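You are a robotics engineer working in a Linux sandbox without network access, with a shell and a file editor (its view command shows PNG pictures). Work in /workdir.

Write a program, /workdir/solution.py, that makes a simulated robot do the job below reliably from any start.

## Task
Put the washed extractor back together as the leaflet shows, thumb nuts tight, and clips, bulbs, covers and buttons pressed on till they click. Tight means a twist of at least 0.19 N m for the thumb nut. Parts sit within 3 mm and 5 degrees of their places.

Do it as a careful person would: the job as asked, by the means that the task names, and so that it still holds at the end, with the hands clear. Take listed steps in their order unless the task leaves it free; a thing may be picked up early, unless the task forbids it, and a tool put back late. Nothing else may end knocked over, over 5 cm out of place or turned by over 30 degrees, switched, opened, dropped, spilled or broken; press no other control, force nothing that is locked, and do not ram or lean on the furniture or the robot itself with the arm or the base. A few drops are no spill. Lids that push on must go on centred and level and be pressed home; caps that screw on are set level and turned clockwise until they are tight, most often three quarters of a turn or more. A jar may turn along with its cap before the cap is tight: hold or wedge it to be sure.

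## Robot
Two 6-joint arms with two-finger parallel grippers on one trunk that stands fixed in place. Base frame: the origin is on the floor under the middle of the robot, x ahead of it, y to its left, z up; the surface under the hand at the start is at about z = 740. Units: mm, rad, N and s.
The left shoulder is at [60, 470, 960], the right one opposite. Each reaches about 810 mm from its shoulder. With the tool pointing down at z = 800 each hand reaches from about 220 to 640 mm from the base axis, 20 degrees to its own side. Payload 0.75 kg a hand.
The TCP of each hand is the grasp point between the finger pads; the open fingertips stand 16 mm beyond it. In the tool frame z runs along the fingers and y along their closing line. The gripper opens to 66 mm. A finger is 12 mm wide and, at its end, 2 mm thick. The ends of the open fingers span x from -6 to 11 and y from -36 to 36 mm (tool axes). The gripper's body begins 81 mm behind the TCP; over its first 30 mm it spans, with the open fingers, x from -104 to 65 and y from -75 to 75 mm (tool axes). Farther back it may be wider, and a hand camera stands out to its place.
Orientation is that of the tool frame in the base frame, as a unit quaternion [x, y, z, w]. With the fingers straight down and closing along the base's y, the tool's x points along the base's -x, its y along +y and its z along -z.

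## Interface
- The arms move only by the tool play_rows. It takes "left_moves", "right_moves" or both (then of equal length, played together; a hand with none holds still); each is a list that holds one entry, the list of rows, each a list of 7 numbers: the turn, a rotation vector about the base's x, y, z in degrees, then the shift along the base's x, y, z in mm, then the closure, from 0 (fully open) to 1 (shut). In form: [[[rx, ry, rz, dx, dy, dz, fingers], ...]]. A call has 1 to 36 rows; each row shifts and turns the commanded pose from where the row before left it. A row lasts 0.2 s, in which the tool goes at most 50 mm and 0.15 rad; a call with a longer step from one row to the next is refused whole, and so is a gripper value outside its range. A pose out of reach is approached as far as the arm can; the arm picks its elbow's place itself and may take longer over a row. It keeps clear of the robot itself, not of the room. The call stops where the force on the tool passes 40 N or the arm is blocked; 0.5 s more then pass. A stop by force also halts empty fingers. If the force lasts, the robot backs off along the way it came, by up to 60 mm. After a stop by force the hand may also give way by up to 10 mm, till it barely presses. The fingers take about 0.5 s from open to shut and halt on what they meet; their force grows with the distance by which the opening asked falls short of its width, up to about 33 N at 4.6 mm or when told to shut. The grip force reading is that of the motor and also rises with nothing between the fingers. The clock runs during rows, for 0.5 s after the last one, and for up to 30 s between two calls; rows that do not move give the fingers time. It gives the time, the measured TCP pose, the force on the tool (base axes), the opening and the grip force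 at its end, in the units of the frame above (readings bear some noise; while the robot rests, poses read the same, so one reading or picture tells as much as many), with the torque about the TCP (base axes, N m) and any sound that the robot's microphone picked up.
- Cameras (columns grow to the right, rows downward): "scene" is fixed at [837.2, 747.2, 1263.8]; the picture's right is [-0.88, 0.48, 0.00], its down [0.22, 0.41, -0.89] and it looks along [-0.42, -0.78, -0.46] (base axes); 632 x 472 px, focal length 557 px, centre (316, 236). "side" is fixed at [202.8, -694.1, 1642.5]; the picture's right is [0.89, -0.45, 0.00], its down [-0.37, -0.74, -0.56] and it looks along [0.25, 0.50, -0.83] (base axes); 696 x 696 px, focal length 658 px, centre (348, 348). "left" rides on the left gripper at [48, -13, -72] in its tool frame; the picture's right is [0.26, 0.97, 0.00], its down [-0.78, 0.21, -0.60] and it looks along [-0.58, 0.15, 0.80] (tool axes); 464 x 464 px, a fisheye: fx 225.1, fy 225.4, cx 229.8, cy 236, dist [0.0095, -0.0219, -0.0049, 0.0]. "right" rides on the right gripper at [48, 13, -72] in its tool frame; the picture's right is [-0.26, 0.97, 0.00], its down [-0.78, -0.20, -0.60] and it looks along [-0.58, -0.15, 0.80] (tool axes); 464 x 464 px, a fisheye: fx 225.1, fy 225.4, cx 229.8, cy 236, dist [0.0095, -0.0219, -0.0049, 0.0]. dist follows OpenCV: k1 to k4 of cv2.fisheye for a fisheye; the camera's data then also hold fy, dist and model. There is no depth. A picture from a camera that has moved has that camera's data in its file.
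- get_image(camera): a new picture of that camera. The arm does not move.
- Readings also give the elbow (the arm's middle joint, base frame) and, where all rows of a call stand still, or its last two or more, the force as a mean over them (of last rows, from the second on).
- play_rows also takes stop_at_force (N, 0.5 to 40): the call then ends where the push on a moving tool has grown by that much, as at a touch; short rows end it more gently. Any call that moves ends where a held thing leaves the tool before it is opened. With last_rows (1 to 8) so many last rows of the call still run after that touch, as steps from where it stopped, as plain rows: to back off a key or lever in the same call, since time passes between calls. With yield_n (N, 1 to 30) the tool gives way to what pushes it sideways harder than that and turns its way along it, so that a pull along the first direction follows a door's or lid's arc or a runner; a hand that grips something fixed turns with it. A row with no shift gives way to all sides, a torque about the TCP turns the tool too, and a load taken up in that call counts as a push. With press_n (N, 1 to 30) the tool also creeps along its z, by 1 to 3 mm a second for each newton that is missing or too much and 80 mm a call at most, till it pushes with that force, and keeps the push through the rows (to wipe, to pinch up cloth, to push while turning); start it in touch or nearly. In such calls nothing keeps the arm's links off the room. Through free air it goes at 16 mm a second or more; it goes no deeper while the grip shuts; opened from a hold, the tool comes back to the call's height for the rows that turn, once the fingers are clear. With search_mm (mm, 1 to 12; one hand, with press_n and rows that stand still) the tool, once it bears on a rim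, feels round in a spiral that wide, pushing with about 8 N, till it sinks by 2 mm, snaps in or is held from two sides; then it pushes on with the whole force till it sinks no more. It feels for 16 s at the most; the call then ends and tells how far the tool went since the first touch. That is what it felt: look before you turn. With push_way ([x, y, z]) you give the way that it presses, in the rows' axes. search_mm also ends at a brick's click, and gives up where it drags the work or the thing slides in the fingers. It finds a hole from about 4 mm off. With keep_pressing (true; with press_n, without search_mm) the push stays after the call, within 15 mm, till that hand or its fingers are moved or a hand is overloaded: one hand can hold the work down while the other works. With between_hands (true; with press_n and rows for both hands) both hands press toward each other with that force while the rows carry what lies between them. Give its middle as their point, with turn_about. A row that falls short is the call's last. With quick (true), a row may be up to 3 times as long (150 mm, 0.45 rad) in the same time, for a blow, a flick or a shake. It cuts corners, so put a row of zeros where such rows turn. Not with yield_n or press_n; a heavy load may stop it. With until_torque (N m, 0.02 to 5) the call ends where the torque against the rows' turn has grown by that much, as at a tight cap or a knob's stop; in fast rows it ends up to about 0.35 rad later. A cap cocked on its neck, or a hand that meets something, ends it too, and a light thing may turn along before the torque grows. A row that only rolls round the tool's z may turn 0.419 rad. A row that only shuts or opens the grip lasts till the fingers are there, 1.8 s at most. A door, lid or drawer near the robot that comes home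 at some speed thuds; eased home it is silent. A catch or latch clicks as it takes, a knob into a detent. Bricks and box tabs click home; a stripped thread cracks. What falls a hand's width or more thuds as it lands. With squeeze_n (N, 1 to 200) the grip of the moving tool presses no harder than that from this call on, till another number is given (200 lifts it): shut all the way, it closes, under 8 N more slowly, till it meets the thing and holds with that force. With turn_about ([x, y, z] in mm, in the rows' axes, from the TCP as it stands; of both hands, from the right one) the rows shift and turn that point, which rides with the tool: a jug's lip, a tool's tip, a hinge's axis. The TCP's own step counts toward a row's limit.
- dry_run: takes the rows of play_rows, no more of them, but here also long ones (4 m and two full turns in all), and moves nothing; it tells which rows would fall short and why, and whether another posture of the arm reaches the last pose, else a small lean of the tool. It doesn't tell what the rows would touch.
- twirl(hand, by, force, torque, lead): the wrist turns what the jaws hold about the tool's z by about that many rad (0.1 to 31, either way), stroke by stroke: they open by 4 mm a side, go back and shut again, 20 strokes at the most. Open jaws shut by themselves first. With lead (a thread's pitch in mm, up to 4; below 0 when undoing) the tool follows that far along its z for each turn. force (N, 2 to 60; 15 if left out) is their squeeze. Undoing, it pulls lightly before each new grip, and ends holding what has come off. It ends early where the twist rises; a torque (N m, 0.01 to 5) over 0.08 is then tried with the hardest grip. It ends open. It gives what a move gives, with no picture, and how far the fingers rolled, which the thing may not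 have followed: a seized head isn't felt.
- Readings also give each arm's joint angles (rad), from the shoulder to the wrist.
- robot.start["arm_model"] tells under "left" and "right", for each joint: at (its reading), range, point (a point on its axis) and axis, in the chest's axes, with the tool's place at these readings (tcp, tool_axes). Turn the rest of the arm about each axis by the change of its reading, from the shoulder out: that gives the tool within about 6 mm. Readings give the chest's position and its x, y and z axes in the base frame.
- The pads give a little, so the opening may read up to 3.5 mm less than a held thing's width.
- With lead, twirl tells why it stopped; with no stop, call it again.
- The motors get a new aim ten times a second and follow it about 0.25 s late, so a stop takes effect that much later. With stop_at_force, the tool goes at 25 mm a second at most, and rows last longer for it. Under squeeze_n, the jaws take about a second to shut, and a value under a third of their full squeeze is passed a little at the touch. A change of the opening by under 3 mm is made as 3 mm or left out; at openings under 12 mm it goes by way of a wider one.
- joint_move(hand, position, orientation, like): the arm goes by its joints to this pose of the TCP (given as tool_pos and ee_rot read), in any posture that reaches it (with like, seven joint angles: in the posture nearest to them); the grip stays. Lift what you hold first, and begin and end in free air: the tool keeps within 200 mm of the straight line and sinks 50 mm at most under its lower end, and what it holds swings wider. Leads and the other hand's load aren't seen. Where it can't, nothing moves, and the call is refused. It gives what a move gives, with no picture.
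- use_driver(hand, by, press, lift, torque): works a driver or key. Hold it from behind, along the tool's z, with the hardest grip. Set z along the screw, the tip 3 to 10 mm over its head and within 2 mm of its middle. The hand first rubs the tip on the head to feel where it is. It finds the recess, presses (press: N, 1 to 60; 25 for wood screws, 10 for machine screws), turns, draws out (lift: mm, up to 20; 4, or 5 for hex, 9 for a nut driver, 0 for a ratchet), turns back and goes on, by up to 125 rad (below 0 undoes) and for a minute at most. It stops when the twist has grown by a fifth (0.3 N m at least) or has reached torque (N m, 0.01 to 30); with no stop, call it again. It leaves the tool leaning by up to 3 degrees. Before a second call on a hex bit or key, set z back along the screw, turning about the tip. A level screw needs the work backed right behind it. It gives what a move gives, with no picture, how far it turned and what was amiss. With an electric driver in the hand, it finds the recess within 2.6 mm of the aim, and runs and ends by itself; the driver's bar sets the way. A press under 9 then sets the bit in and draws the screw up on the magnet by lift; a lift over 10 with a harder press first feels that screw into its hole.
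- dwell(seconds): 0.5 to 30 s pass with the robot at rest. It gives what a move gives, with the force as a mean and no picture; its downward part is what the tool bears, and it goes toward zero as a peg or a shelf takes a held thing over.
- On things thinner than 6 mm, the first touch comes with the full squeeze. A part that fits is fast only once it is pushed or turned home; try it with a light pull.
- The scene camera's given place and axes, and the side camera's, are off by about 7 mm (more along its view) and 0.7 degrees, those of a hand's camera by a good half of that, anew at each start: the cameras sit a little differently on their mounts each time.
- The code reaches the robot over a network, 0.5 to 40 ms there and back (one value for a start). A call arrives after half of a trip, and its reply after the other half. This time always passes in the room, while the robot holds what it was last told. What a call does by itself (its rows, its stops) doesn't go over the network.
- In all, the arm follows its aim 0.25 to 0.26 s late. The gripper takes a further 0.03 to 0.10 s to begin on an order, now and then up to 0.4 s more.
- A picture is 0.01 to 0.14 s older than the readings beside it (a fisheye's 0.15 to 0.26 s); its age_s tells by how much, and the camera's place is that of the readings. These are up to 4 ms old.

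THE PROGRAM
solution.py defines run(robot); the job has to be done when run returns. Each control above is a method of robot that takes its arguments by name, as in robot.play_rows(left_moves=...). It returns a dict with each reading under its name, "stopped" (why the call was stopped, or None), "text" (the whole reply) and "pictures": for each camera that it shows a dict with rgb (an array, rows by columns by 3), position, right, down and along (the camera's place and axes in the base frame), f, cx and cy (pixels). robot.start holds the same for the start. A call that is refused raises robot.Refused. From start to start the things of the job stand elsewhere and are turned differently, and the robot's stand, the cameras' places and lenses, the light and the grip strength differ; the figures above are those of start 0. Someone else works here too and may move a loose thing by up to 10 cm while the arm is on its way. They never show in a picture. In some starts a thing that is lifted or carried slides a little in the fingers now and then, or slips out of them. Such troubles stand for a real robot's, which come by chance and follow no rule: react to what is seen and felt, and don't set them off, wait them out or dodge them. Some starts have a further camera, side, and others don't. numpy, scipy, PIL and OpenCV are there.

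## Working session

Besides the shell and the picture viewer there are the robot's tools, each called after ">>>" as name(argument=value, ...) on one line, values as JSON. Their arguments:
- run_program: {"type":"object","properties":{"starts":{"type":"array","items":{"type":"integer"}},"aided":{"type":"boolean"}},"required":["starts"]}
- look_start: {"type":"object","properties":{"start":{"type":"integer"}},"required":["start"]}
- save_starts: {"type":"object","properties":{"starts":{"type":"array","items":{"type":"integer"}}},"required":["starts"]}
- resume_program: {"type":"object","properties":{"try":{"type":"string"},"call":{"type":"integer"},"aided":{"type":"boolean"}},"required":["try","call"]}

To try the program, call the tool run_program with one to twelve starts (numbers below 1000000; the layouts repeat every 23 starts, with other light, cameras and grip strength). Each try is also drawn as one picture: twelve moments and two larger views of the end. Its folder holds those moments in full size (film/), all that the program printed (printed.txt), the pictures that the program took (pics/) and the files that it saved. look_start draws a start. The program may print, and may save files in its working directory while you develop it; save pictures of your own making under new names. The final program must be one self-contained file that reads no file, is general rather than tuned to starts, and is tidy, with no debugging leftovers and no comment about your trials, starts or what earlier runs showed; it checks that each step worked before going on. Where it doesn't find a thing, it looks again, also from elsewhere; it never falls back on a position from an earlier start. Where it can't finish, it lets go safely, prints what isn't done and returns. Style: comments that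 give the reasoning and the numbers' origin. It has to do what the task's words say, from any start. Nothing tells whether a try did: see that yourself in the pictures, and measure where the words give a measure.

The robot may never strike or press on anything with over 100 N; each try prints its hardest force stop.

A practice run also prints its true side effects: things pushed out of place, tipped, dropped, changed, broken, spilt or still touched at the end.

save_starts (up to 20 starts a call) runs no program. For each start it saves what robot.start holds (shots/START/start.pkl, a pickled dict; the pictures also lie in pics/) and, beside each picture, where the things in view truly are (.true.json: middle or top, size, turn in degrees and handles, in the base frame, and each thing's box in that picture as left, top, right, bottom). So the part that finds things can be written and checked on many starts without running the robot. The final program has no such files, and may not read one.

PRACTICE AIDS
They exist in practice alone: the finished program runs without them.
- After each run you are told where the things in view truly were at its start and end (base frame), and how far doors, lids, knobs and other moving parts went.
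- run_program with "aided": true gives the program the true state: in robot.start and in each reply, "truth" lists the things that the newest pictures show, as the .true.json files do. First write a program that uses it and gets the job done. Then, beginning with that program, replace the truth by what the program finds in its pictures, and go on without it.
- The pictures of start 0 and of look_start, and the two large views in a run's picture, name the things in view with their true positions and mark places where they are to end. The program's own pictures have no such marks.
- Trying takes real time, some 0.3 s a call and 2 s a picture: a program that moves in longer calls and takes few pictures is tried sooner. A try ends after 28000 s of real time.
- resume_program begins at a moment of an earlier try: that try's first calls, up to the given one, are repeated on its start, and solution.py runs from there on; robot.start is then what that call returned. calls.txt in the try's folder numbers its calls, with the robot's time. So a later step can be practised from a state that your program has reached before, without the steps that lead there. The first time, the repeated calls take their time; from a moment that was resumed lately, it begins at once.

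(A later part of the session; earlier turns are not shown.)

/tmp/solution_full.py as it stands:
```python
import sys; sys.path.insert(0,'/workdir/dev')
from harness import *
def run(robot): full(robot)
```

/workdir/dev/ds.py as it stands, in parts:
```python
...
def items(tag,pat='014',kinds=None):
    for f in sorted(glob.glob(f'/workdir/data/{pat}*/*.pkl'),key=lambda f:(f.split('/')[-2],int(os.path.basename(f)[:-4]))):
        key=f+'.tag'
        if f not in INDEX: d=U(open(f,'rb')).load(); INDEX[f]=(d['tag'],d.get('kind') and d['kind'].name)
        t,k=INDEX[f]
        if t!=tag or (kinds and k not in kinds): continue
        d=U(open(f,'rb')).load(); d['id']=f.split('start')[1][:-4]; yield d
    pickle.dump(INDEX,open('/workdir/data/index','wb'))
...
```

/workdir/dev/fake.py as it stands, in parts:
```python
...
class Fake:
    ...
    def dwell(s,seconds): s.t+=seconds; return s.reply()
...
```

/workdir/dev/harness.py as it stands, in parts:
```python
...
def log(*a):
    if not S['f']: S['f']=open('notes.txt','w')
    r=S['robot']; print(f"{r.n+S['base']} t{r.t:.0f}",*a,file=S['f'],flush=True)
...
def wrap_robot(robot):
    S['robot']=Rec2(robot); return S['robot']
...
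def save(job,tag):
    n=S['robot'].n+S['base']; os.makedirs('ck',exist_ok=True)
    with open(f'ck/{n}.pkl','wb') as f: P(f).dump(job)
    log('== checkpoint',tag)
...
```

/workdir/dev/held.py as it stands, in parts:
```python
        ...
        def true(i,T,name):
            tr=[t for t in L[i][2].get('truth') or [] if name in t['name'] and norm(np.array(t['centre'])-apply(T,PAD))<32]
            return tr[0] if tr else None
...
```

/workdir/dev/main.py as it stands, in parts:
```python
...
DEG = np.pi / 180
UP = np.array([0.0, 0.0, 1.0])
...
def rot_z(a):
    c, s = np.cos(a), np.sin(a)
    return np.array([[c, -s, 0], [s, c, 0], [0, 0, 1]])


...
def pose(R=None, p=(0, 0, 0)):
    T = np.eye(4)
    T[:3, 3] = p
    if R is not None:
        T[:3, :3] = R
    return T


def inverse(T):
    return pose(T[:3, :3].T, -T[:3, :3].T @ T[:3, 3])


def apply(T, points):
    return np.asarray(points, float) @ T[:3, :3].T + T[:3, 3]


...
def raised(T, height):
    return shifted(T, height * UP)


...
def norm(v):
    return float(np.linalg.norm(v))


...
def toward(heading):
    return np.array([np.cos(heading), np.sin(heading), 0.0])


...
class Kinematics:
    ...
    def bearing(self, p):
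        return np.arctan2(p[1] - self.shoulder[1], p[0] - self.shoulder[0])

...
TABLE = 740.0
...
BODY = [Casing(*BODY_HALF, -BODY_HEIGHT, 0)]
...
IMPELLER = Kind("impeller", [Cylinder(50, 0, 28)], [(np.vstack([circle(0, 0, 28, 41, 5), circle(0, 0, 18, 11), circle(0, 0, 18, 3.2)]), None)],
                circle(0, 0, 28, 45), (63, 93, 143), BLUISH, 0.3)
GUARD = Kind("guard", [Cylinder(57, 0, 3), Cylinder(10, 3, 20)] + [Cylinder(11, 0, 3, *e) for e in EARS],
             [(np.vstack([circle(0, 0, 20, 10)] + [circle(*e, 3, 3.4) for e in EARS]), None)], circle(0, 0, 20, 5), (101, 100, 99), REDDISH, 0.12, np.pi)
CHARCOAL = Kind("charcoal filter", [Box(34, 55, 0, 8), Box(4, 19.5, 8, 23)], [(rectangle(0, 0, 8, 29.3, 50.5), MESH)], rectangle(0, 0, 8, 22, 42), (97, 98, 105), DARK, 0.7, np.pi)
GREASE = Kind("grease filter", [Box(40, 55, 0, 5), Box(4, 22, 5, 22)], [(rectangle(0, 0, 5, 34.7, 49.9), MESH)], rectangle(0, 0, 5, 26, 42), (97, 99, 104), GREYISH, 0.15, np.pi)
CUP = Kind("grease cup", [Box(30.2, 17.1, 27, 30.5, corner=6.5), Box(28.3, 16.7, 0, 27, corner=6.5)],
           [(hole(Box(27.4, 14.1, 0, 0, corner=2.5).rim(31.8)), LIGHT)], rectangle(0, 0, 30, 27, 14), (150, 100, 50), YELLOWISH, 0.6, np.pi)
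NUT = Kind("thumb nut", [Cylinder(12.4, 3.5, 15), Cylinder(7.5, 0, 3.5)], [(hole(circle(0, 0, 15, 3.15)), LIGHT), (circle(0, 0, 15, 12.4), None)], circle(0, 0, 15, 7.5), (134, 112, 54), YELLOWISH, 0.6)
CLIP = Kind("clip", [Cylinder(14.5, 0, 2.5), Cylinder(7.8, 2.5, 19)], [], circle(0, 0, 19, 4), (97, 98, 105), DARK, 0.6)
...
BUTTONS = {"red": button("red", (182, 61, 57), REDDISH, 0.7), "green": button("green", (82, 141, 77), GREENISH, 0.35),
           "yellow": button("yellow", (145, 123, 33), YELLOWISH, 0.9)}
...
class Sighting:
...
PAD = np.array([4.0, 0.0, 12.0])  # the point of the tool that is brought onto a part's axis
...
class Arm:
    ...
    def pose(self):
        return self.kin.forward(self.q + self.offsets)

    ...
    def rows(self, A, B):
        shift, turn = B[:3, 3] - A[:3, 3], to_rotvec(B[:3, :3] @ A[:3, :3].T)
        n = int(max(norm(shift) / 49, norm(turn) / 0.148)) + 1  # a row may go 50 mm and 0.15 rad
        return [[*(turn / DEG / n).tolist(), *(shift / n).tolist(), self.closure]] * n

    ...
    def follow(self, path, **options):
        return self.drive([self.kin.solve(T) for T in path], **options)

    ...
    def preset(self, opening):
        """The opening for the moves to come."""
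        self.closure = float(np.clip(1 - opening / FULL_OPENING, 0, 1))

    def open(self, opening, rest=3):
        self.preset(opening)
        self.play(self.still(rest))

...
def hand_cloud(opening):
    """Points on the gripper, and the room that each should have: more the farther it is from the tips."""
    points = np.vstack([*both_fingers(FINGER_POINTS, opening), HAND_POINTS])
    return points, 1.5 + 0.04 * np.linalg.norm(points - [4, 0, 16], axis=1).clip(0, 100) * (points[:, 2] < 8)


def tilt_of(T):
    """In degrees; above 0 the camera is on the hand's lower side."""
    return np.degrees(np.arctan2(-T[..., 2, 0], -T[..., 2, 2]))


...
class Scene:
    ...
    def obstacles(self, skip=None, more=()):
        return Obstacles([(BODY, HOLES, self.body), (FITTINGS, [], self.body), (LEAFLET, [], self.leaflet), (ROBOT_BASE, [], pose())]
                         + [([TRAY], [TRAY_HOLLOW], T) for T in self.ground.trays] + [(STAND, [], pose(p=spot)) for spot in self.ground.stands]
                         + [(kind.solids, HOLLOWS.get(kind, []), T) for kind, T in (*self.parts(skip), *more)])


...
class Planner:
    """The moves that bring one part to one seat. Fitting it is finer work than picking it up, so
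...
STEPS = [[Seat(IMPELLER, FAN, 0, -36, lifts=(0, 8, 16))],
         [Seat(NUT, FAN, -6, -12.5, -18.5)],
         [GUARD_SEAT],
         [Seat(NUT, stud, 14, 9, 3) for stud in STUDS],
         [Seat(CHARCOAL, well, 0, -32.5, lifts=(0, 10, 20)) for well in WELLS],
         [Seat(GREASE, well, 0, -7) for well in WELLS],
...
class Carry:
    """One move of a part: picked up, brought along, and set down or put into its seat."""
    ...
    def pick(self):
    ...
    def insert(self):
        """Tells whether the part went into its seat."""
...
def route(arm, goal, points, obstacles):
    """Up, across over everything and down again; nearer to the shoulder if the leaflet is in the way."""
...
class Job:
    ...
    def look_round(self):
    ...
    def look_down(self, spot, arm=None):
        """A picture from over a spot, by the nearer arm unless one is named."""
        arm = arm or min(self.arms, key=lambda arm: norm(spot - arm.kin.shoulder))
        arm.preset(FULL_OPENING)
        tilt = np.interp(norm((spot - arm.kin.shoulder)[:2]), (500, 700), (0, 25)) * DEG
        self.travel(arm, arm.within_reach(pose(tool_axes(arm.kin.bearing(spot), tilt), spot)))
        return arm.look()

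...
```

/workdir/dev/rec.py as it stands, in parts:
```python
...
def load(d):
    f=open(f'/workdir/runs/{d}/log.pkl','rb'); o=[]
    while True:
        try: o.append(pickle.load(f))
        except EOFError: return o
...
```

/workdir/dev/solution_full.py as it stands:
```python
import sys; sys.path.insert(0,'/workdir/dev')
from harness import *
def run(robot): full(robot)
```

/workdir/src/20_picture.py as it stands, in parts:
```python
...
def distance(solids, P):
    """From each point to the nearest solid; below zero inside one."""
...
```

```bash
cd /workdir && python3 - <<'E'
import pickle
L=pickle.load(open('shots/0/start.pkl','rb'))
import json,glob
f=sorted(glob.glob('shots/0/pics/*.true.json'))[0]; t=json.load(open(f)); print(type(t), (t if isinstance(t,list) else t.get('things'))[8])
import sys; sys.path.insert(0,'dev')
from rec import load
L=load('016_start59'); print([t for t in L[1436][2]['truth'] if 'grease f' in t['name']])
E
cat > dev/dropexp.py <<'E'
from harness import *
def run(robot):
    robot=wrap_robot(robot); job=Job(robot); job.look_round(); sc=job.scene; rng=np.random.default_rng(int(abs(sc.body[0,3])*1000)); out=[]
    save(job,'start')
    order=[NUT,IMPELLER,GUARD,NUT,CHARCOAL,GREASE,NUT,CHARCOAL,GREASE,BUTTONS['red'],CUP,CLIP]
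    done=[]
    for kind in order:
        try:
            seats=[s for st in STEPS for s in st if s.kind is kind]; seat=seats[rng.integers(len(seats))]
            parts=[p for p in sc.loose if p.kind is kind and p not in done]
            if not parts: continue
            part=parts[0]; done.append(part)
            for k in range(3):
                try:
                    move=Planner(sc,job.arms,part,seat).move
                    if not move: break
                    c=Carry(job,part,move); c.pick(); break
                except Setback: move=None
                if part not in sc.loose: break
            if not move: continue
            arm=c.arm; pts=np.vstack([hand_cloud(30)[0],apply(c.hold,kind.rims[::3,:3])])
            path=route(arm,raised(move.place.tool,40),pts,sc.obstacles(part)); k=int(rng.integers(1,len(path)))
            play=arm.play
            def play2(rows,**kw):
                for i in range(k,len(rows)): rows[i]=rows[i][:6]+[max(0,1-(move.pick.width+14)/66)]
                return play(rows[:k+3],**kw)
            arm.play=play2; arm.follow(path[:30]); del arm.play
            arm.preset(66); arm.slack=np.zeros(6); place=apply(arm.pose,PAD); robot.dwell(seconds=2)
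            before=[t for t in robot.truth or []]
            p1=job.look_down(np.array([*place[:2],TABLE+170]))
            known=[apply(p.pose,(0,0,p.kind.height/2)) for p in sc.loose if p is not part and p.kind is kind]
            name=kind.name.split()[0 if 'filter' in kind.name else -1]
            tr=[t for t in robot.truth or [] if name in t['name'] and all(norm(np.array(t['centre'])-m)>12 for m in known)]
            tr=sorted(tr,key=lambda t:norm(np.array(t['centre'][:2])-place[:2]))
            sc.loose.remove(part); rec=dict(kind=kind.name,place=place,first=p1,views=[],truth=tr[0] if tr else None,k=k,n=len(path),parts=[(q.kind.name,q.pose) for q in sc.loose],tilt=tilt_of(move.pick.tool))
            log('DROP',kind.name,k,len(path),place.round(),tr[:1] and {x:tr[0][x] for x in ('centre','tilt')})
            mid=np.array(tr[0]['centre']) if tr else np.array([*place[:2],750.])
            if mid[2]>700:
                a=min(job.arms,key=lambda a:norm(mid-a.kin.shoulder)); b=a.kin.bearing(mid)
                for side in (-1,1):
                    spot=mid*[1,1,0]+rng.normal(0,6,3)+side*40*toward(b+np.pi/2)-20*toward(b); spot[2]=max(mid[2]+(90 if kind.radius>40 else 60),TABLE+(125 if distance(BODY,apply(inverse(sc.body),[mid]))[0]<130 else 75))
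                    rec['views'].append(job.look_down(spot,a))
                t2=[t for t in robot.truth or [] if name in t['name'] and norm(np.array(t['centre'])-mid)<(40 if tr else 150)]
                rec['truth']=t2[0] if t2 else rec['truth']
                if rec['truth']:
                    t=rec['truth']; ghost=Sighting(kind,pose(rot_z(t['yaw']*DEG),np.array(t['centre'])-kind.height/2*UP),1); sc.loose.append(ghost); done.append(ghost)
            for p in [p1]+rec['views']:
                for key in ('logs','texture'): p.__dict__.pop(key,None)
            out.append(rec); pickle.dump(out,open('drops.pkl','wb'))
        except Exception: log('FAILED',traceback.format_exc())
E
cat > solution.py <<'E'
import sys; sys.path.insert(0,'/workdir/dev')
from dropexp import run
E
python3 -c "import sys; sys.path.insert(0,'dev'); import dropexp"
```

```text
<class 'dict'> {'name': 'thumb nut', 'centre': [470.0, 160.0, 751.0], 'size': [25.0, 25.0, 15.0], 'yaw': -90.0, 'tilt': 0, 'foot_top_z': [744.0, 759.0], 'box': [173, 184, 190, 201]}
[{'name': 'grease filter', 'centre': [461.0, 181.0, 796.0], 'size': [80.0, 110.0, 22.0], 'yaw': -89.0, 'tilt': 0, 'foot_top_z': [785.0, 807.0]}, {'name': 'grease filter', 'centre': [502.0, -142.0, 789.0], 'size': [80.0, 110.0, 22.0], 'yaw': -48.0, 'tilt': 35, 'foot_top_z': [743.0, 835.0]}]
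```

>>> run_program(starts=[92,93,95,97,99,103,105,110], aided=true)

```text
start 92: the program ran to its end; ended at 495 s after 352 calls; force stops 0; side effects: none; picture: runs/020_start92/film.png
truly, at the start (base frame, mm): countertop extractor middle [480.0, -145.0, 773.0], turned -91.0 degrees; fan impeller middle [352.0, 250.0, 758.0], turned -90.0 degrees; fan guard middle [387.0, -522.0, 754.0], turned -90.0 degrees; charcoal filter middle [570.0, 250.0, 755.0], turned -90.0 degrees; grease filter middle [570.0, 135.0, 755.0], turned -90.0 degrees; charcoal filter middle [570.0, -410.0, 755.0], turned -90.0 degrees; grease filter middle [570.0, -525.0, 755.0], turned -90.0 degrees; grease cup middle [462.0, 260.0, 760.0], turned -90.0 degrees; thumb nut middle [470.0, 160.0, 751.0], turned -90.0 degrees; thumb nut middle [470.0, -435.0, 751.0], turned -90.0 degrees; thumb nut middle [390.0, -427.0, 751.0], turned -140.0 degrees; filter clip middle [378.0, 376.0, 749.0], turned 174.0 degrees; plug-in bulb middle [516.0, 370.0, 748.0], turned 169.0 degrees; lamp cover middle [349.0, 96.0, 761.0], turned 105.0 degrees; filter clip middle [268.0, -407.0, 749.0], turned 112.0 degrees; plug-in bulb middle [286.0, -337.0, 748.0], turned -28.0 degrees
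truly, at the end (base frame, mm): countertop extractor middle [480.0, -145.0, 773.0], turned -91.0 degrees; fan impeller middle [341.0, 88.0, 793.0], turned -110.0 degrees; fan guard middle [455.0, -373.0, 779.0], turned -67.0 degrees; charcoal filter middle [475.0, 124.0, 767.0], turned -109.0 degrees; grease filter middle [566.0, 140.0, 765.0], turned -80.0 degrees; charcoal filter middle [566.0, -409.0, 755.0], turned -90.0 degrees; grease filter middle [565.0, -525.0, 755.0], turned -90.0 degrees; grease cup middle [413.0, 91.0, 776.0], turned -91.0 degrees; thumb nut middle [467.0, 163.0, 751.0], turned -91.0 degrees; thumb nut middle [460.0, -226.0, 799.0], turned 7.0 degrees; thumb nut middle [326.0, -573.0, 751.0], turned -150.0 degrees; filter clip middle [385.0, 188.0, 754.0], turned -91.0 degrees; plug-in bulb middle [516.0, 370.0, 748.0], turned 169.0 degrees; lamp cover middle [349.0, 96.0, 761.0], turned 105.0 degrees; filter clip middle [268.0, -407.0, 749.0], turned 112.0 degrees; plug-in bulb middle [286.0, -337.0, 748.0], turned -28.0 degrees

start 93: the program ran to its end; ended at 492 s after 340 calls; force stops 0; side effects: none; picture: runs/020_start93/film.png
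truly, at the start (base frame, mm): countertop extractor middle [459.0, 13.0, 773.0], turned -92.0 degrees; fan impeller middle [352.0, 400.0, 758.0], turned -90.0 degrees; fan guard middle [427.0, -401.0, 754.0], turned -92.0 degrees; charcoal filter middle [570.0, 400.0, 755.0], turned -90.0 degrees; grease filter middle [570.0, 285.0, 755.0], turned -90.0 degrees; charcoal filter middle [614.0, -295.0, 755.0], turned -92.0 degrees; grease filter middle [610.0, -409.0, 755.0], turned -92.0 degrees; grease cup middle [462.0, 410.0, 760.0], turned -90.0 degrees; thumb nut middle [470.0, 310.0, 751.0], turned -90.0 degrees; thumb nut middle [519.0, -294.0, 751.0], turned 46.0 degrees; thumb nut middle [298.0, -274.0, 747.0], turned -90.0 degrees; filter clip middle [470.0, 252.0, 753.0], turned -90.0 degrees; plug-in bulb middle [630.0, 176.0, 748.0], turned -142.0 degrees; lamp cover middle [401.0, 529.0, 757.0], turned 113.0 degrees; filter clip middle [297.0, -79.0, 749.0], turned -24.0 degrees; plug-in bulb middle [300.0, 115.0, 748.0], turned -45.0 degrees
truly, at the end (base frame, mm): countertop extractor middle [459.0, 13.0, 773.0], turned -92.0 degrees; fan impeller middle [440.0, 286.0, 776.0], turned -129.0 degrees; fan guard middle [547.0, -138.0, 802.0], turned 38.0 degrees; charcoal filter middle [570.0, 400.0, 755.0], turned -90.0 degrees; grease filter middle [568.0, 286.0, 755.0], turned -90.0 degrees; charcoal filter middle [516.0, -219.0, 787.0], turned -11.0 degrees; grease filter middle [483.0, -130.0, 813.0], turned -88.0 degrees; grease cup middle [468.0, 398.0, 760.0], turned -88.0 degrees; thumb nut middle [488.0, 321.0, 751.0], turned -120.0 degrees; thumb nut middle [473.0, -95.0, 767.0], turned -85.0 degrees; thumb nut middle [438.0, -31.0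, 799.0], turned 34.0 degrees; filter clip middle [470.0, 252.0, 753.0], turned -90.0 degrees; plug-in bulb middle [630.0, 176.0, 748.0], turned -142.0 degrees; lamp cover middle [401.0, 529.0, 757.0], turned 113.0 degrees; filter clip middle [397.0, -12.0, 801.0], turned 61.0 degrees; plug-in bulb middle [300.0, 115.0, 748.0], turned -45.0 degrees

start 95: the program ran to its end; ended at 513 s after 354 calls; force stops 0; side effects: none; picture: runs/020_start95/film.png
truly, at the start (base frame, mm): countertop extractor middle [465.0, -78.0, 773.0], turned -90.0 degrees; fan impeller middle [352.0, 300.0, 758.0], turned -90.0 degrees; fan guard middle [387.0, -456.0, 754.0], turned -90.0 degrees; charcoal filter middle [570.0, 300.0, 755.0], turned -90.0 degrees; grease filter middle [570.0, 185.0, 755.0], turned -90.0 degrees; charcoal filter middle [570.0, -343.0, 755.0], turned -90.0 degrees; grease filter middle [570.0, -458.0, 755.0], turned -90.0 degrees; grease cup middle [462.0, 310.0, 760.0], turned -90.0 degrees; thumb nut middle [470.0, 210.0, 751.0], turned -90.0 degrees; thumb nut middle [470.0, -369.0, 751.0], turned -90.0 degrees; thumb nut middle [314.0, -375.0, 751.0], turned -90.0 degrees; filter clip middle [470.0, 152.0, 753.0], turned -90.0 degrees; plug-in bulb middle [679.0, 367.0, 748.0], turned 22.0 degrees; lamp cover middle [473.0, 404.0, 757.0], turned 99.0 degrees; filter clip middle [294.0, -182.0, 749.0], turned 146.0 degrees; plug-in bulb middle [263.0, -395.0, 748.0], turned 96.0 degrees
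truly, at the end (base frame, mm): countertop extractor middle [465.0, -78.0, 773.0], turned -90.0 degrees; fan impeller middle [352.0, 130.0, 786.0], turned -115.0 degrees; fan guard middle [418.0, -419.0, 754.0], turned -89.0 degrees; charcoal filter middle [417.0, 74.0, 811.0], turned -60.0 degrees; grease filter middle [290.0, 15.0, 751.0], turned -19.0 degrees; charcoal filter middle [498.0, -198.0, 771.0], turned -88.0 degrees; grease filter middle [498.0, -203.0, 796.0], turned -91.0 degrees; grease cup middle [424.0, -7.0, 808.0], turned -59.0 degrees; thumb nut middle [400.0, 109.0, 753.0], turned -179.0 degrees; thumb nut middle [450.0, -116.0, 799.0], turned -76.0 degrees; thumb nut middle [418.0, -226.0, 799.0], turned 120.0 degrees; filter clip middle [470.0, 152.0, 753.0], turned -90.0 degrees; plug-in bulb middle [679.0, 367.0, 748.0], turned 22.0 degrees; lamp cover middle [473.0, 404.0, 757.0], turned 99.0 degrees; filter clip middle [291.0, -185.0, 749.0], turned 147.0 degrees; plug-in bulb middle [263.0, -395.0, 748.0], turned 96.0 degrees

start 97: the program ran to its end; ended at 512 s after 349 calls; force stops 0; side effects: extractor high on the floor; picture: runs/020_start97/film.png
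truly, at the start (base frame, mm): countertop extractor middle [462.0, -90.0, 773.0], turned -90.0 degrees; fan impeller middle [360.0, 294.0, 758.0], turned -91.0 degrees; fan guard middle [432.0, -505.0, 754.0], turned -97.0 degrees; charcoal filter middle [578.0, 290.0, 755.0], turned -91.0 degrees; grease filter middle [575.0, 175.0, 755.0], turned -91.0 degrees; charcoal filter middle [597.0, -401.0, 755.0], turned -110.0 degrees; grease filter middle [613.0, -530.0, 755.0], turned -97.0 degrees; grease cup middle [382.0, 421.0, 756.0], turned 174.0 degrees; thumb nut middle [476.0, 202.0, 751.0], turned -91.0 degrees; thumb nut middle [498.0, -425.0, 751.0], turned -28.0 degrees; thumb nut middle [393.0, -390.0, 751.0], turned -170.0 degrees; filter clip middle [302.0, -19.0, 749.0], turned 92.0 degrees; plug-in bulb middle [303.0, -85.0, 748.0], turned 60.0 degrees; lamp cover middle [458.0, 137.0, 761.0], turned -152.0 degrees; filter clip middle [636.0, -178.0, 749.0], turned -89.0 degrees; plug-in bulb middle [309.0, -191.0, 748.0], turned 15.0 degrees
truly, at the end (base frame, mm): countertop extractor middle [462.0, -90.0, 773.0], turned -90.0 degrees; fan impeller middle [356.0, 295.0, 758.0], turned -91.0 degrees; fan guard middle [520.0, -263.0, 802.0], turned -93.0 degrees; charcoal filter middle [575.0, 292.0, 755.0], turned -91.0 degrees; grease filter middle [568.0, 154.0, 755.0], turned -92.0 degrees; charcoal filter middle [586.0, -375.0, 760.0], turned -105.0 degrees; grease filter middle [504.0, 12.0, 803.0], turned -91.0 degrees; grease cup middle [378.0, 147.0, 764.0], turned 179.0 degrees; thumb nut middle [312.0, 235.0, 757.0], turned -10.0 degrees; thumb nut middle [495.0, -426.0, 751.0], turned -21.0 degrees; thumb nut middle [431.0,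 -299.0, 747.0], turned -160.0 degrees; filter clip middle [375.0, -134.0, 784.0], turned 91.0 degrees; plug-in bulb middle [303.0, -85.0, 748.0], turned 60.0 degrees; lamp cover middle [458.0, 137.0, 761.0], turned -152.0 degrees; filter clip middle [636.0, -178.0, 749.0], turned -89.0 degrees; plug-in bulb middle [309.0, -191.0, 748.0], turned 15.0 degrees

start 99: the program ran to its end; ended at 449 s after 322 calls; force stops 0; side effects: none; picture: runs/020_start99/film.png
truly, at the start (base frame, mm): countertop extractor middle [505.0, -196.0, 773.0], turned -90.0 degrees; fan impeller middle [352.0, 200.0, 758.0], turned -90.0 degrees; fan guard middle [371.0, -557.0, 754.0], turned -2.0 degrees; charcoal filter middle [570.0, 200.0, 755.0], turned -90.0 degrees; grease filter middle [570.0, 85.0, 755.0], turned -90.0 degrees; charcoal filter middle [570.0, -460.0, 755.0], turned -90.0 degrees; grease filter middle [570.0, -575.0, 755.0], turned -90.0 degrees; grease cup middle [523.0, 323.0, 756.0], turned 35.0 degrees; thumb nut middle [462.0, 137.0, 751.0], turned 105.0 degrees; thumb nut middle [470.0, -485.0, 751.0], turned -90.0 degrees; thumb nut middle [322.0, -430.0, 751.0], turned -80.0 degrees; filter clip middle [309.0, -81.0, 749.0], turned -163.0 degrees; plug-in bulb middle [724.0, 275.0, 748.0], turned -10.0 degrees; lamp cover middle [378.0, 53.0, 761.0], turned 155.0 degrees; filter clip middle [295.0, -250.0, 749.0], turned -1.0 degrees; plug-in bulb middle [564.0, -673.0, 748.0], turned 88.0 degrees
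truly, at the end (base frame, mm): countertop extractor middle [505.0, -196.0, 773.0], turned -90.0 degrees; fan impeller middle [350.0, -65.0, 779.0], turned 167.0 degrees; fan guard middle [366.0, -557.0, 754.0], turned -2.0 degrees; charcoal filter middle [571.0, 201.0, 755.0], turned -90.0 degrees; grease filter middle [568.0, 87.0, 755.0], turned -91.0 degrees; charcoal filter middle [538.0, -76.0, 771.0], turned -91.0 degrees; grease filter middle [648.0, -352.0, 782.0], turned -90.0 degrees; grease cup middle [334.0, 105.0, 760.0], turned -106.0 degrees; thumb nut middle [461.0, 139.0, 751.0], turned 105.0 degrees; thumb nut middle [364.0, -452.0, 751.0], turned -52.0 degrees; plug-in bulb middle [724.0, 275.0, 748.0], turned -10.0 degrees; lamp cover middle [378.0, 53.0, 761.0], turned 155.0 degrees; filter clip middle [295.0, -250.0, 749.0], turned -1.0 degrees; plug-in bulb middle [564.0, -673.0, 748.0], turned 88.0 degrees; lamp cover middle [318.0, -313.0, 757.0], turned -98.0 degrees; yellow button cap middle [415.0, 110.0, 753.0], turned -90.0 degrees

start 103: the program ran to its end; ended at 485 s after 328 calls; force stops 0; side effects: none; picture: runs/020_start103/film.png
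truly, at the start (base frame, mm): countertop extractor middle [472.0, 65.0, 773.0], turned -87.0 degrees; fan impeller middle [364.0, 447.0, 758.0], turned 101.0 degrees; fan guard middle [402.0, -327.0, 754.0], turned -89.0 degrees; charcoal filter middle [570.0, 450.0, 755.0], turned -90.0 degrees; grease filter middle [570.0, 335.0, 755.0], turned -90.0 degrees; charcoal filter middle [583.0, -212.0, 755.0], turned -89.0 degrees; grease filter middle [585.0, -327.0, 755.0], turned -89.0 degrees; grease cup middle [478.0, 603.0, 756.0], turned 57.0 degrees; thumb nut middle [470.0, 360.0, 751.0], turned -90.0 degrees; thumb nut middle [458.0, -228.0, 751.0], turned -99.0 degrees; thumb nut middle [267.0, -207.0, 747.0], turned -61.0 degrees; filter clip middle [304.0, 221.0, 749.0], turned -166.0 degrees; plug-in bulb middle [490.0, 455.0, 752.0], turned 137.0 degrees; lamp cover middle [320.0, 345.0, 761.0], turned 27.0 degrees; filter clip middle [305.0, -56.0, 749.0], turned -58.0 degrees; plug-in bulb middle [298.0, 113.0, 748.0], turned 112.0 degrees
truly, at the end (base frame, mm): countertop extractor middle [472.0, 65.0, 773.0], turned -87.0 degrees; fan impeller middle [362.0, 446.0, 758.0], turned 100.0 degrees; fan guard middle [318.0, -90.0, 777.0], turned -43.0 degrees; charcoal filter middle [467.0, 189.0, 805.0], turned -97.0 degrees; grease filter middle [440.0, 53.0, 816.0], turned -50.0 degrees; charcoal filter middle [565.0, -174.0, 760.0], turned -80.0 degrees; grease filter middle [579.0, -239.0, 761.0], turned -88.0 degrees; grease cup middle [478.0, 603.0, 756.0], turned 57.0 degrees; thumb nut middle [467.0, 363.0, 751.0], turned -90.0 degrees; thumb nut middle [298.0, 1.0, 747.0], turned -67.0 degrees; thumb nut middle [196.0, -128.0, 53.0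], turned -112.0 degrees; filter clip middle [357.0, 181.0, 801.0], turned 169.0 degrees; plug-in bulb middle [493.0, 458.0, 752.0], turned 47.0 degrees; lamp cover middle [320.0, 345.0, 761.0], turned 27.0 degrees; filter clip middle [280.0, -38.0, 749.0], turned -78.0 degrees; plug-in bulb middle [298.0, 113.0, 748.0], turned 112.0 degrees

start 105: the program ran to its end; ended at 454 s after 309 calls; force stops 0; side effects: none; picture: runs/020_start105/film.png
truly, at the start (base frame, mm): countertop extractor middle [512.0, 60.0, 773.0], turned -90.0 degrees; fan impeller middle [402.0, 450.0, 758.0], turned -90.0 degrees; fan guard middle [437.0, -322.0, 754.0], turned -90.0 degrees; charcoal filter middle [620.0, 450.0, 755.0], turned -90.0 degrees; grease filter middle [620.0, 335.0, 755.0], turned -90.0 degrees; charcoal filter middle [620.0, -210.0, 755.0], turned -90.0 degrees; grease filter middle [620.0, -325.0, 755.0], turned -90.0 degrees; grease cup middle [623.0, 568.0, 756.0], turned -37.0 degrees; thumb nut middle [520.0, 360.0, 751.0], turned -90.0 degrees; thumb nut middle [499.0, -231.0, 751.0], turned 14.0 degrees; thumb nut middle [352.0, -57.0, 747.0], turned -8.0 degrees; filter clip middle [419.0, 336.0, 753.0], turned 155.0 degrees; plug-in bulb middle [659.0, 175.0, 748.0], turned 153.0 degrees; lamp cover middle [504.0, 576.0, 757.0], turned -93.0 degrees; filter clip middle [520.0, -182.0, 753.0], turned -90.0 degrees; plug-in bulb middle [335.0, -118.0, 748.0], turned 53.0 degrees
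truly, at the end (base frame, mm): countertop extractor middle [512.0, 60.0, 773.0], turned -90.0 degrees; fan impeller middle [544.0, 61.0, 770.0], turned -74.0 degrees; fan guard middle [351.0, -26.0, 776.0], turned -48.0 degrees; charcoal filter middle [523.0, 140.0, 804.0], turned -89.0 degrees; grease filter middle [549.0, 190.0, 809.0], turned 85.0 degrees; charcoal filter middle [620.0, -210.0, 755.0], turned -90.0 degrees; grease filter middle [575.0, -118.0, 803.0], turned -90.0 degrees; grease cup middle [607.0, 279.0, 767.0], turned -32.0 degrees; thumb nut middle [609.0, 101.0, 799.0], turned -28.0 degrees; thumb nut middle [482.0, -164.0, 753.0], turned 22.0 degrees; thumb nut middle [352.0, -58.0, 747.0], turned -8.0 degrees; filter clip middle [474.0, 210.0, 801.0], turned 142.0 degrees; plug-in bulb middle [659.0, 175.0, 748.0], turned 153.0 degrees; lamp cover middle [504.0, 576.0, 757.0], turned -93.0 degrees; filter clip middle [520.0, -182.0, 753.0], turned -90.0 degrees; plug-in bulb middle [335.0, -118.0, 748.0], turned 53.0 degrees

start 110: the program ran to its end; ended at 490 s after 311 calls; force stops 0; side effects: none; picture: runs/020_start110/film.png
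truly, at the start (base frame, mm): countertop extractor middle [471.0, -96.0, 773.0], turned -93.0 degrees; fan impeller middle [352.0, 300.0, 758.0], turned -90.0 degrees; fan guard middle [398.0, -500.0, 754.0], turned -90.0 degrees; charcoal filter middle [570.0, 300.0, 755.0], turned -90.0 degrees; grease filter middle [570.0, 185.0, 755.0], turned -90.0 degrees; charcoal filter middle [581.0, -387.0, 755.0], turned -90.0 degrees; grease filter middle [582.0, -502.0, 755.0], turned -90.0 degrees; grease cup middle [494.0, 414.0, 756.0], turned -39.0 degrees; thumb nut middle [487.0, 236.0, 751.0], turned -99.0 degrees; thumb nut middle [481.0, -413.0, 751.0], turned -90.0 degrees; thumb nut middle [379.0, -374.0, 751.0], turned -52.0 degrees; filter clip middle [444.0, 157.0, 753.0], turned -105.0 degrees; plug-in bulb middle [308.0, 12.0, 748.0], turned -81.0 degrees; lamp cover middle [327.0, 188.0, 761.0], turned -65.0 degrees; filter clip middle [289.0, -274.0, 749.0], turned 118.0 degrees; plug-in bulb middle [303.0, -177.0, 748.0], turned 113.0 degrees
truly, at the end (base frame, mm): countertop extractor middle [471.0, -96.0, 773.0], turned -93.0 degrees; fan impeller middle [465.0, 73.0, 806.0], turned -164.0 degrees; fan guard middle [511.0, -142.0, 802.0], turned -93.0 degrees; charcoal filter middle [567.0, 232.0, 761.0], turned -97.0 degrees; grease filter middle [570.0, 185.0, 755.0], turned -90.0 degrees; charcoal filter middle [582.0, -387.0, 755.0], turned -90.0 degrees; grease filter middle [581.0, -502.0, 755.0], turned -90.0 degrees; grease cup middle [296.0, -32.0, 756.0], turned -33.0 degrees; thumb nut middle [474.0, 316.0, 751.0], turned -102.0 degrees; thumb nut middle [334.0, 2.0, 747.0], turned 73.0 degrees; thumb nut middle [521.0, -217.0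, 767.0], turned -92.0 degrees; filter clip middle [282.0, 39.0, 749.0], turned -107.0 degrees; plug-in bulb middle [308.0, 12.0, 748.0], turned -81.0 degrees; lamp cover middle [327.0, 188.0, 761.0], turned -65.0 degrees; filter clip middle [289.0, -274.0, 749.0], turned 118.0 degrees; plug-in bulb middle [303.0, -177.0, 748.0], turned 113.0 degrees
```

```bash
cd /workdir && cp dev/solution_full.py solution.py
python3 - <<'E'
import sys; sys.path.insert(0,'dev')
from harness import *
import collections
D=collections.defaultdict(list)
for d in sorted(glob.glob('runs/020_*')):
    for r in pickle.load(open(d+'/drops.pkl','rb')):
        t=r['truth']; D[r['kind']].append('?' if not t else f"{t['foot_top_z'][0]:.0f}/{t['tilt']}" + (f"({norm(np.array(t['centre'][:2])-r['place'][:2]):.0f})" if norm(np.array(t['centre'][:2])-r['place'][:2])>90 else ''))
for k,v in D.items(): print(k,*v)
E
grep -l FAILED runs/020_*/notes.txt
```

```text
impeller 744/0 756/0 792/0 779/0(91) 762/1 734/40 744/0 735/35
guard 722/30 722/29 792/0 737/29(104) 792/0 744/0 792/0(110) 744/0
thumb nut 740/0 46/0(141) 792/0 742/10(94) 744/0 740/0 760/0(101) 744/0 744/0(349) 792/0 744/0 792/0(92) 792/180 738/90(103) 792/0 792/0 742/90(198) 744/0 740/0 744/0 754/39
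charcoal filter 744/7(124) 775/19(122) 792/0(113) 744/8(129) 744/0 744/0 744/18 743/40 760/17 789/12(105) 744/7(122) 744/0 760/0 744/0(99)
grease filter 792/20 744/8(102) 792/9 792/0 744/0 744/11 792/11 744/0 777/12 740/0 792/0 744/0(121) 739/38(105) 744/0
red button ? ? ? ? ? ? ? ?
clip 792/0 792/0 740/0 733/110(98) 792/180(91) 740/0 763/110(96)
grease cup 743/77 740/0 743/40 744/0 792/0 744/9(103) 744/0
```

```bash
cd /workdir && ls && wc -l src/*.py && cat tools/final.py && cat tools/build.sh && cat solution.py
```

```text
data
dev
pics
runs
shots
solution.py
src
src_bak_016
start0
tools
v
   201 src/10_geometry.py
   260 src/20_picture.py
    90 src/30_body.py
   256 src/35_parts.py
   236 src/40_arm.py
    72 src/60_survey.py
   114 src/65_scene.py
   208 src/70_plan.py
   285 src/72_planner.py
    33 src/75_steps.py
   353 src/80_carry.py
   262 src/90_job.py
  2370 total
"""dev/main.py without the notes -> the given file"""
import re,sys,ast
src=open('/workdir/dev/main.py').read()
out=[l for l in src.split('\n') if not re.match(r'\s*note\(',l)]
s='\n'.join(out).rstrip('\n')+'\n'
s=re.sub(r'\n+(# -{60,}\n# \S)',r'\n\n\n\1',s)
s=re.sub(r'\n{4,}','\n\n\n',s)
ast.parse(s); assert 'note(' not in s
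open(sys.argv[1],'w').write(s); print(len(s.split('\n')),'lines, longest',max(map(len,s.split('\n'))))
#!/bin/bash
cd /workdir; cat src/*.py > dev/main.py; python3 -c "import sys; sys.path.insert(0,'dev'); import main"
import sys; sys.path.insert(0,'/workdir/dev')
from harness import *
def run(robot): full(robot)
```

```bash
cd /workdir && cat src/90_job.py
```

```text
# ----------------------------------------------------------------------------------------------
# The job
# ----------------------------------------------------------------------------------------------

CRUISE = TABLE + BODY_HEIGHT + 62  # over the lamp covers, with room for the arm's sag
NO_LOAD = np.zeros((0, 3))


def route(arm, goal, points, obstacles):
    """Up, across over everything and down again; nearer to the shoulder if the leaflet is in the way."""
    def lifted(T, back=0):
        T = shifted(T, -back * toward(arm.kin.bearing(T[:3, 3])))
        return arm.within_reach(raised(T, max(0, CRUISE - apply(T, points)[:, 2].min())), 2)

    def upright(T):
        return lifted(pose(tool_axes(heading_of(T), 0), arm.kin.shoulder + arm.kin.wrist(T) - arm.kin.hand * UP))

    best, start = None, arm.pose
    for straighten, back in itertools.product((False, True), (0, 50, 110, 180)):
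        ends = [lifted(start, back), lifted(goal, back)]
        stops = [lifted(start), ends[0], *map(upright, ends[:2 * straighten]), ends[1], lifted(goal)]
        across = [lifted(T) for A, B in zip(stops, stops[1:]) if norm(gap(A, B)) > 0.01 for T in arm.kin.swing(A, B)]
        flaws = sum((arm.kin.solve(T)[4] < 10 * DEG) + (obstacles.room(apply(T, points), 12) < 0) for T in across)
        if best is None or flaws < best[0]:
            best = flaws, arm.kin.straight(start, stops[0], 35) + across + arm.kin.straight(stops[-1], goal, 35)
        if not flaws:
            break
    return best[1]


class Job:
    def __init__(self, robot):
        self.robot, self.scene = robot, None
        self.arms = [Arm(robot, name) for name in ("left", "right")]
        self.to_do = [list(seats) for seats in STEPS]
        self.home = None  # where the body stood at first
        self.search_from = None  # where to begin looking for a part that has gone missing

    # ---- moving about

    def go(self, arm, goal, load=NO_LOAD, skip=None):
        points = np.vstack([hand_cloud(max(round(arm.width), 30))[0], load])
        for _ in range(3):
            if arm.follow(route(arm, arm.within_reach(goal, 0), points, self.scene.obstacles(skip))):
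                return

    def stand_clear(self, arms):
        for arm in arms:
            if not arm.parked:
                self.go(arm, arm.parking)

    def travel(self, arm, goal, load=NO_LOAD, skip=None):
        """Only one arm is over the work at a time."""
        self.stand_clear(other for other in self.arms if other is not arm)
        self.go(arm, goal, load, skip)

    # ---- looking

    def look_round(self):
        body = locate_body(self.arms, self.robot)
        if body is None:
            raise GiveUp("the extractor isn't to be seen")
        pictures, body = survey(self.arms, body)
        leaflet = find_leaflet(pictures, body)
        things = [(BODY, body), (LEAFLET, leaflet)]
        parts = pool([s for picture in pictures for s in look_at_all(picture, COUNTS, things)], COUNTS)
        self.scene = Scene(body, leaflet, Ground(pictures, things + [(p.kind.solids, p.pose) for p in parts]), parts)
        self.home = self.search_from = body[:3, 3]

    def see_body(self, picture, things):
        """The body's pose in a picture, or None. It may have been pushed along, so the scene follows."""
        scene = self.scene
        fit = fit_body(picture, scene.body, [3] * 3 + [0.4 * DEG] * 3, (7, 4, 3, 2, 2), things)
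        for guesses in (lambda: [scene.body], lambda: [pose(T[:3, :3], [*T[:2, 3], scene.body[2, 3]]) for T in body_guesses(picture)]):
            if fit.support < 0.55:
                wide = search_body(picture, guesses(), things)
                fit = wide if wide.support > max(0.55, fit.support + 0.15) and wide.count > 0.5 * fit.count else fit
        off = gap(scene.body, fit.pose) * [1, 1, 0, 0, 0, 1]
        note(None, None, "body", sup=fit.support, n=fit.count, off=gap(scene.body, fit.pose))
        if fit.support < 0.5:
            return None
        scene.body = scene.body @ small(off * (1 if norm(off) > 6 else 0.5))  # a few mm may be this arm's own error
        return fit.pose

    def look_down(self, spot, arm=None):
        """A picture from over a spot, by the nearer arm unless one is named."""
        arm = arm or min(self.arms, key=lambda arm: norm(spot - arm.kin.shoulder))
        arm.preset(FULL_OPENING)
        tilt = np.interp(norm((spot - arm.kin.shoulder)[:2]), (500, 700), (0, 25)) * DEG
        self.travel(arm, arm.within_reach(pose(tool_axes(arm.kin.bearing(spot), tilt), spot)))
        return arm.look()

    def find_body(self, first):
        """After a slide: look at the body from well over it, with one arm and if need be the other."""
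        for arm, height in itertools.product(sorted(self.arms, key=lambda arm: arm is not first), (100, 170)):
            picture = self.look_down(self.scene.body[:3, 3] + [-30, 0, height], arm)
            if any(self.see_body(picture, self.scene.covers()) is not None for _ in range(2)):
                note(arm, picture, "found", None, self.scene.body)
                return
        raise GiveUp("the extractor isn't to be seen")

    def lose(self, part, place, how):
        self.scene.loose.remove(part)
        self.search_from = place
        raise Setback(f"the {part.kind.name} {how}")

    def search(self):
        """Look for missing parts from spot to spot, first where one was lost."""
        scene = self.scene
        centre, self.search_from = self.home if self.search_from is None else self.search_from, None
        spots = sorted(level_grid((330, -560), (640, 561), TABLE + 150, 140).reshape(-1, 3), key=lambda p: norm((p - centre)[:2]))
        for spot in [np.array([*centre[:2], TABLE + 150])] + spots:
            if not scene.missing():
                return
            picture = self.look_down(spot)
            found = pool(look_at_all(picture, scene.missing(), scene.things()), scene.missing(), scene.loose)
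            note(None, picture, "search", found and (found[0].kind, found[0].pose), found=[(s.kind.name, s.pose[:3, 3].round().tolist(), round(float(s.merit), 2)) for s in found])
            scene.loose += found

    # ---- working

    def advance(self, seats):
        """One move toward filling these seats."""
        scene, kind = self.scene, seats[0].kind
        if self.search_from is not None or kind in scene.missing():
            self.search()
        chosen = choose(scene, self.arms, seats)
        if cost_of(chosen and chosen[1]) > 150 and self.pull_nearer():
            return
        if cost_of(chosen and chosen[1]) > 200:
            chosen = make_room(scene, self.arms, seats, cost_of(chosen and chosen[1])) or chosen
        if not chosen:
            if kind not in scene.missing() and self.push_back():  # the pulled body may be what hems the part in
                return
            raise GiveUp(f"no {kind.name} is in sight and in reach")
        self.carry_out(*chosen)
        if chosen[1].seat:
            seats.remove(chosen[1].seat)

    def carry_out(self, part, move):
        note(move.arm, None, "MOVE", (part.kind, None), at=part.pose[:3, 3], tilts=np.array([tilt_of(move.pick.tool), tilt_of(move.place.tool)]), cost=move.cost, to="seat" if move.seat else move.goal[:3, 3])
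        carry = Carry(self, part, move)
        carry.pick()
        if not move.seat:
            return carry.set_down(move.place.tool, move.goal, move.place.opening)
        if not carry.insert():
            carry.set_down(carry.taken_at, part.pose, move.pick.opening)
            raise Setback(f"the {part.kind.name} doesn't go in")
        self.make_fast(carry)
        self.scene.loose.remove(part)
        self.scene.fitted.append(Sighting(part.kind, move.seat.at(move.seat.depth), 1.0))

    def make_fast(self, carry):
        """Press home or tighten a part that is in its seat. One that doesn't get fast is taken
        again, and put in anew unless it merely has to be pressed from a better side."""
        part, seat, clicks = carry.part, carry.seat, carry.kind in CLICKING
        for attempt in range(4):
            if attempt:
                carry = self.take_again(part, seat)
                if attempt > clicks:
                    carry.arm.failed.append(carry.move.pick.tool)
                    if not carry.insert():
                        carry.lower(seat.rest)
            if clicks:
                carry.press_home()
            carry.let_go(carry.move.place.opening)
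            height = carry.inspect(seat.rest)
            part.pose = self.scene.body @ seat.at(seat.rest)
            sits = carry.clicked if clicks else height is not None and height < seat.rest + 9
            if sits and (part.kind is not NUT or self.screw_down(part, seat)):
                return
        raise GiveUp(f"the {part.kind.name} doesn't get fast")

    def take_again(self, part, seat):
        move = grip_in_place(self.scene, self.arms, part.kind, seat)
        if not move:
            raise GiveUp(f"the {part.kind.name} can't be taken again")
        note(move.arm, None, "AGAIN", tilt=tilt_of(move.pick.tool))
        carry = Carry(self, part, move)
        carry.arm.sounds = ""
        carry.take_in_place(seat.rest)
        return carry

    def screw_down(self, nut, seat):
        """Tighten a nut; tells whether it has taken the thread."""
        z = seat.rest
        for _ in range(3):
            sweep = best_sweep(self.scene, self.arms, nut, seat)
            if not sweep:
                break
            note(sweep.arm, None, "SWEEP", tilt=sweep.tilt, by=sweep.high - sweep.low, cost=sweep.cost)
            screwing = Screwing(self, nut, sweep, seat, z)
            if screwing.tighten():
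                return True
            if screwing.turned > 3 and screwing.z > seat.rest - 1.5:
                return False
            z = screwing.z
        raise GiveUp("a thumb nut doesn't get tight")

    def slide_body(self, shift):
        """Put aside what stands in the body's way and slide it along; tells whether that could be done."""
        scene = self.scene
        if not grip_in_place(scene, self.arms, GUARD, GUARD_SEAT, shift):
            return False
        for part in in_lane(scene.loose, scene.body, shift):
            aside = put_aside(scene, self.arms, part, [(BODY, T) for T in lane(scene.body, 1.15 * shift)])
            if not aside:
                return False
            self.carry_out(part, aside)
        note(None, None, "SLIDE", shift=shift)
        guard = next(part for part in scene.fitted if part.kind is GUARD)
        Pulling(self, guard, grip_in_place(scene, self.arms, GUARD, GUARD_SEAT, shift)).slide(shift)
        note(None, None, "slid", off=scene.body[:3, 3] - self.home, yaw=yaw_of(scene.body) / DEG)
        return True

    def pull_nearer(self):
        """Once a nut holds the guard, the body can be pulled by its knob; tells whether it was."""
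        if sum(part.kind is NUT for part in self.scene.fitted) < 2:
            return False
        shift = way_to_pull(self.scene, self.arms, self.to_do)
        return shift is not None and self.slide_body(shift)

    def push_back(self):
        """Slide the body to where it stood; tells whether it was slid. It may end 50 mm from
        there, and half of that is left as a margin."""
        way = (self.home - self.scene.body[:3, 3]) * [1, 1, 0]
        return norm(way) > 25 and self.slide_body(way * (1 - 6 / norm(way)))

    def tidy_up(self):
        for _ in range(5):
            try:
                if not self.push_back():
                    break
            except Setback as reason:
                print("trying again:", reason)
        if norm(self.home - self.scene.body[:3, 3]) > 45:
            raise GiveUp("the extractor isn't back in its place")

    def fill(self, seats):
        for _ in range(8 + 4 * len(seats)):
            try:
                self.advance(seats)
            except Setback as reason:
                print("trying again:", reason)
                note(None, None, "SETBACK", why=reason)
            if not seats:
                return
        raise GiveUp(f"too many setbacks with the {seats[0].kind.name}")


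def run(robot):
    job = Job(robot)
    try:
        job.look_round()
        for seats in job.to_do:
            job.fill(seats)
        job.tidy_up()
        print("the extractor is together")
    except GiveUp as reason:
        print(f"stopped: {reason}; not done:", ", ".join(seat.kind.name for seats in job.to_do for seat in seats))
    if job.scene:
        job.stand_clear(job.arms)
```

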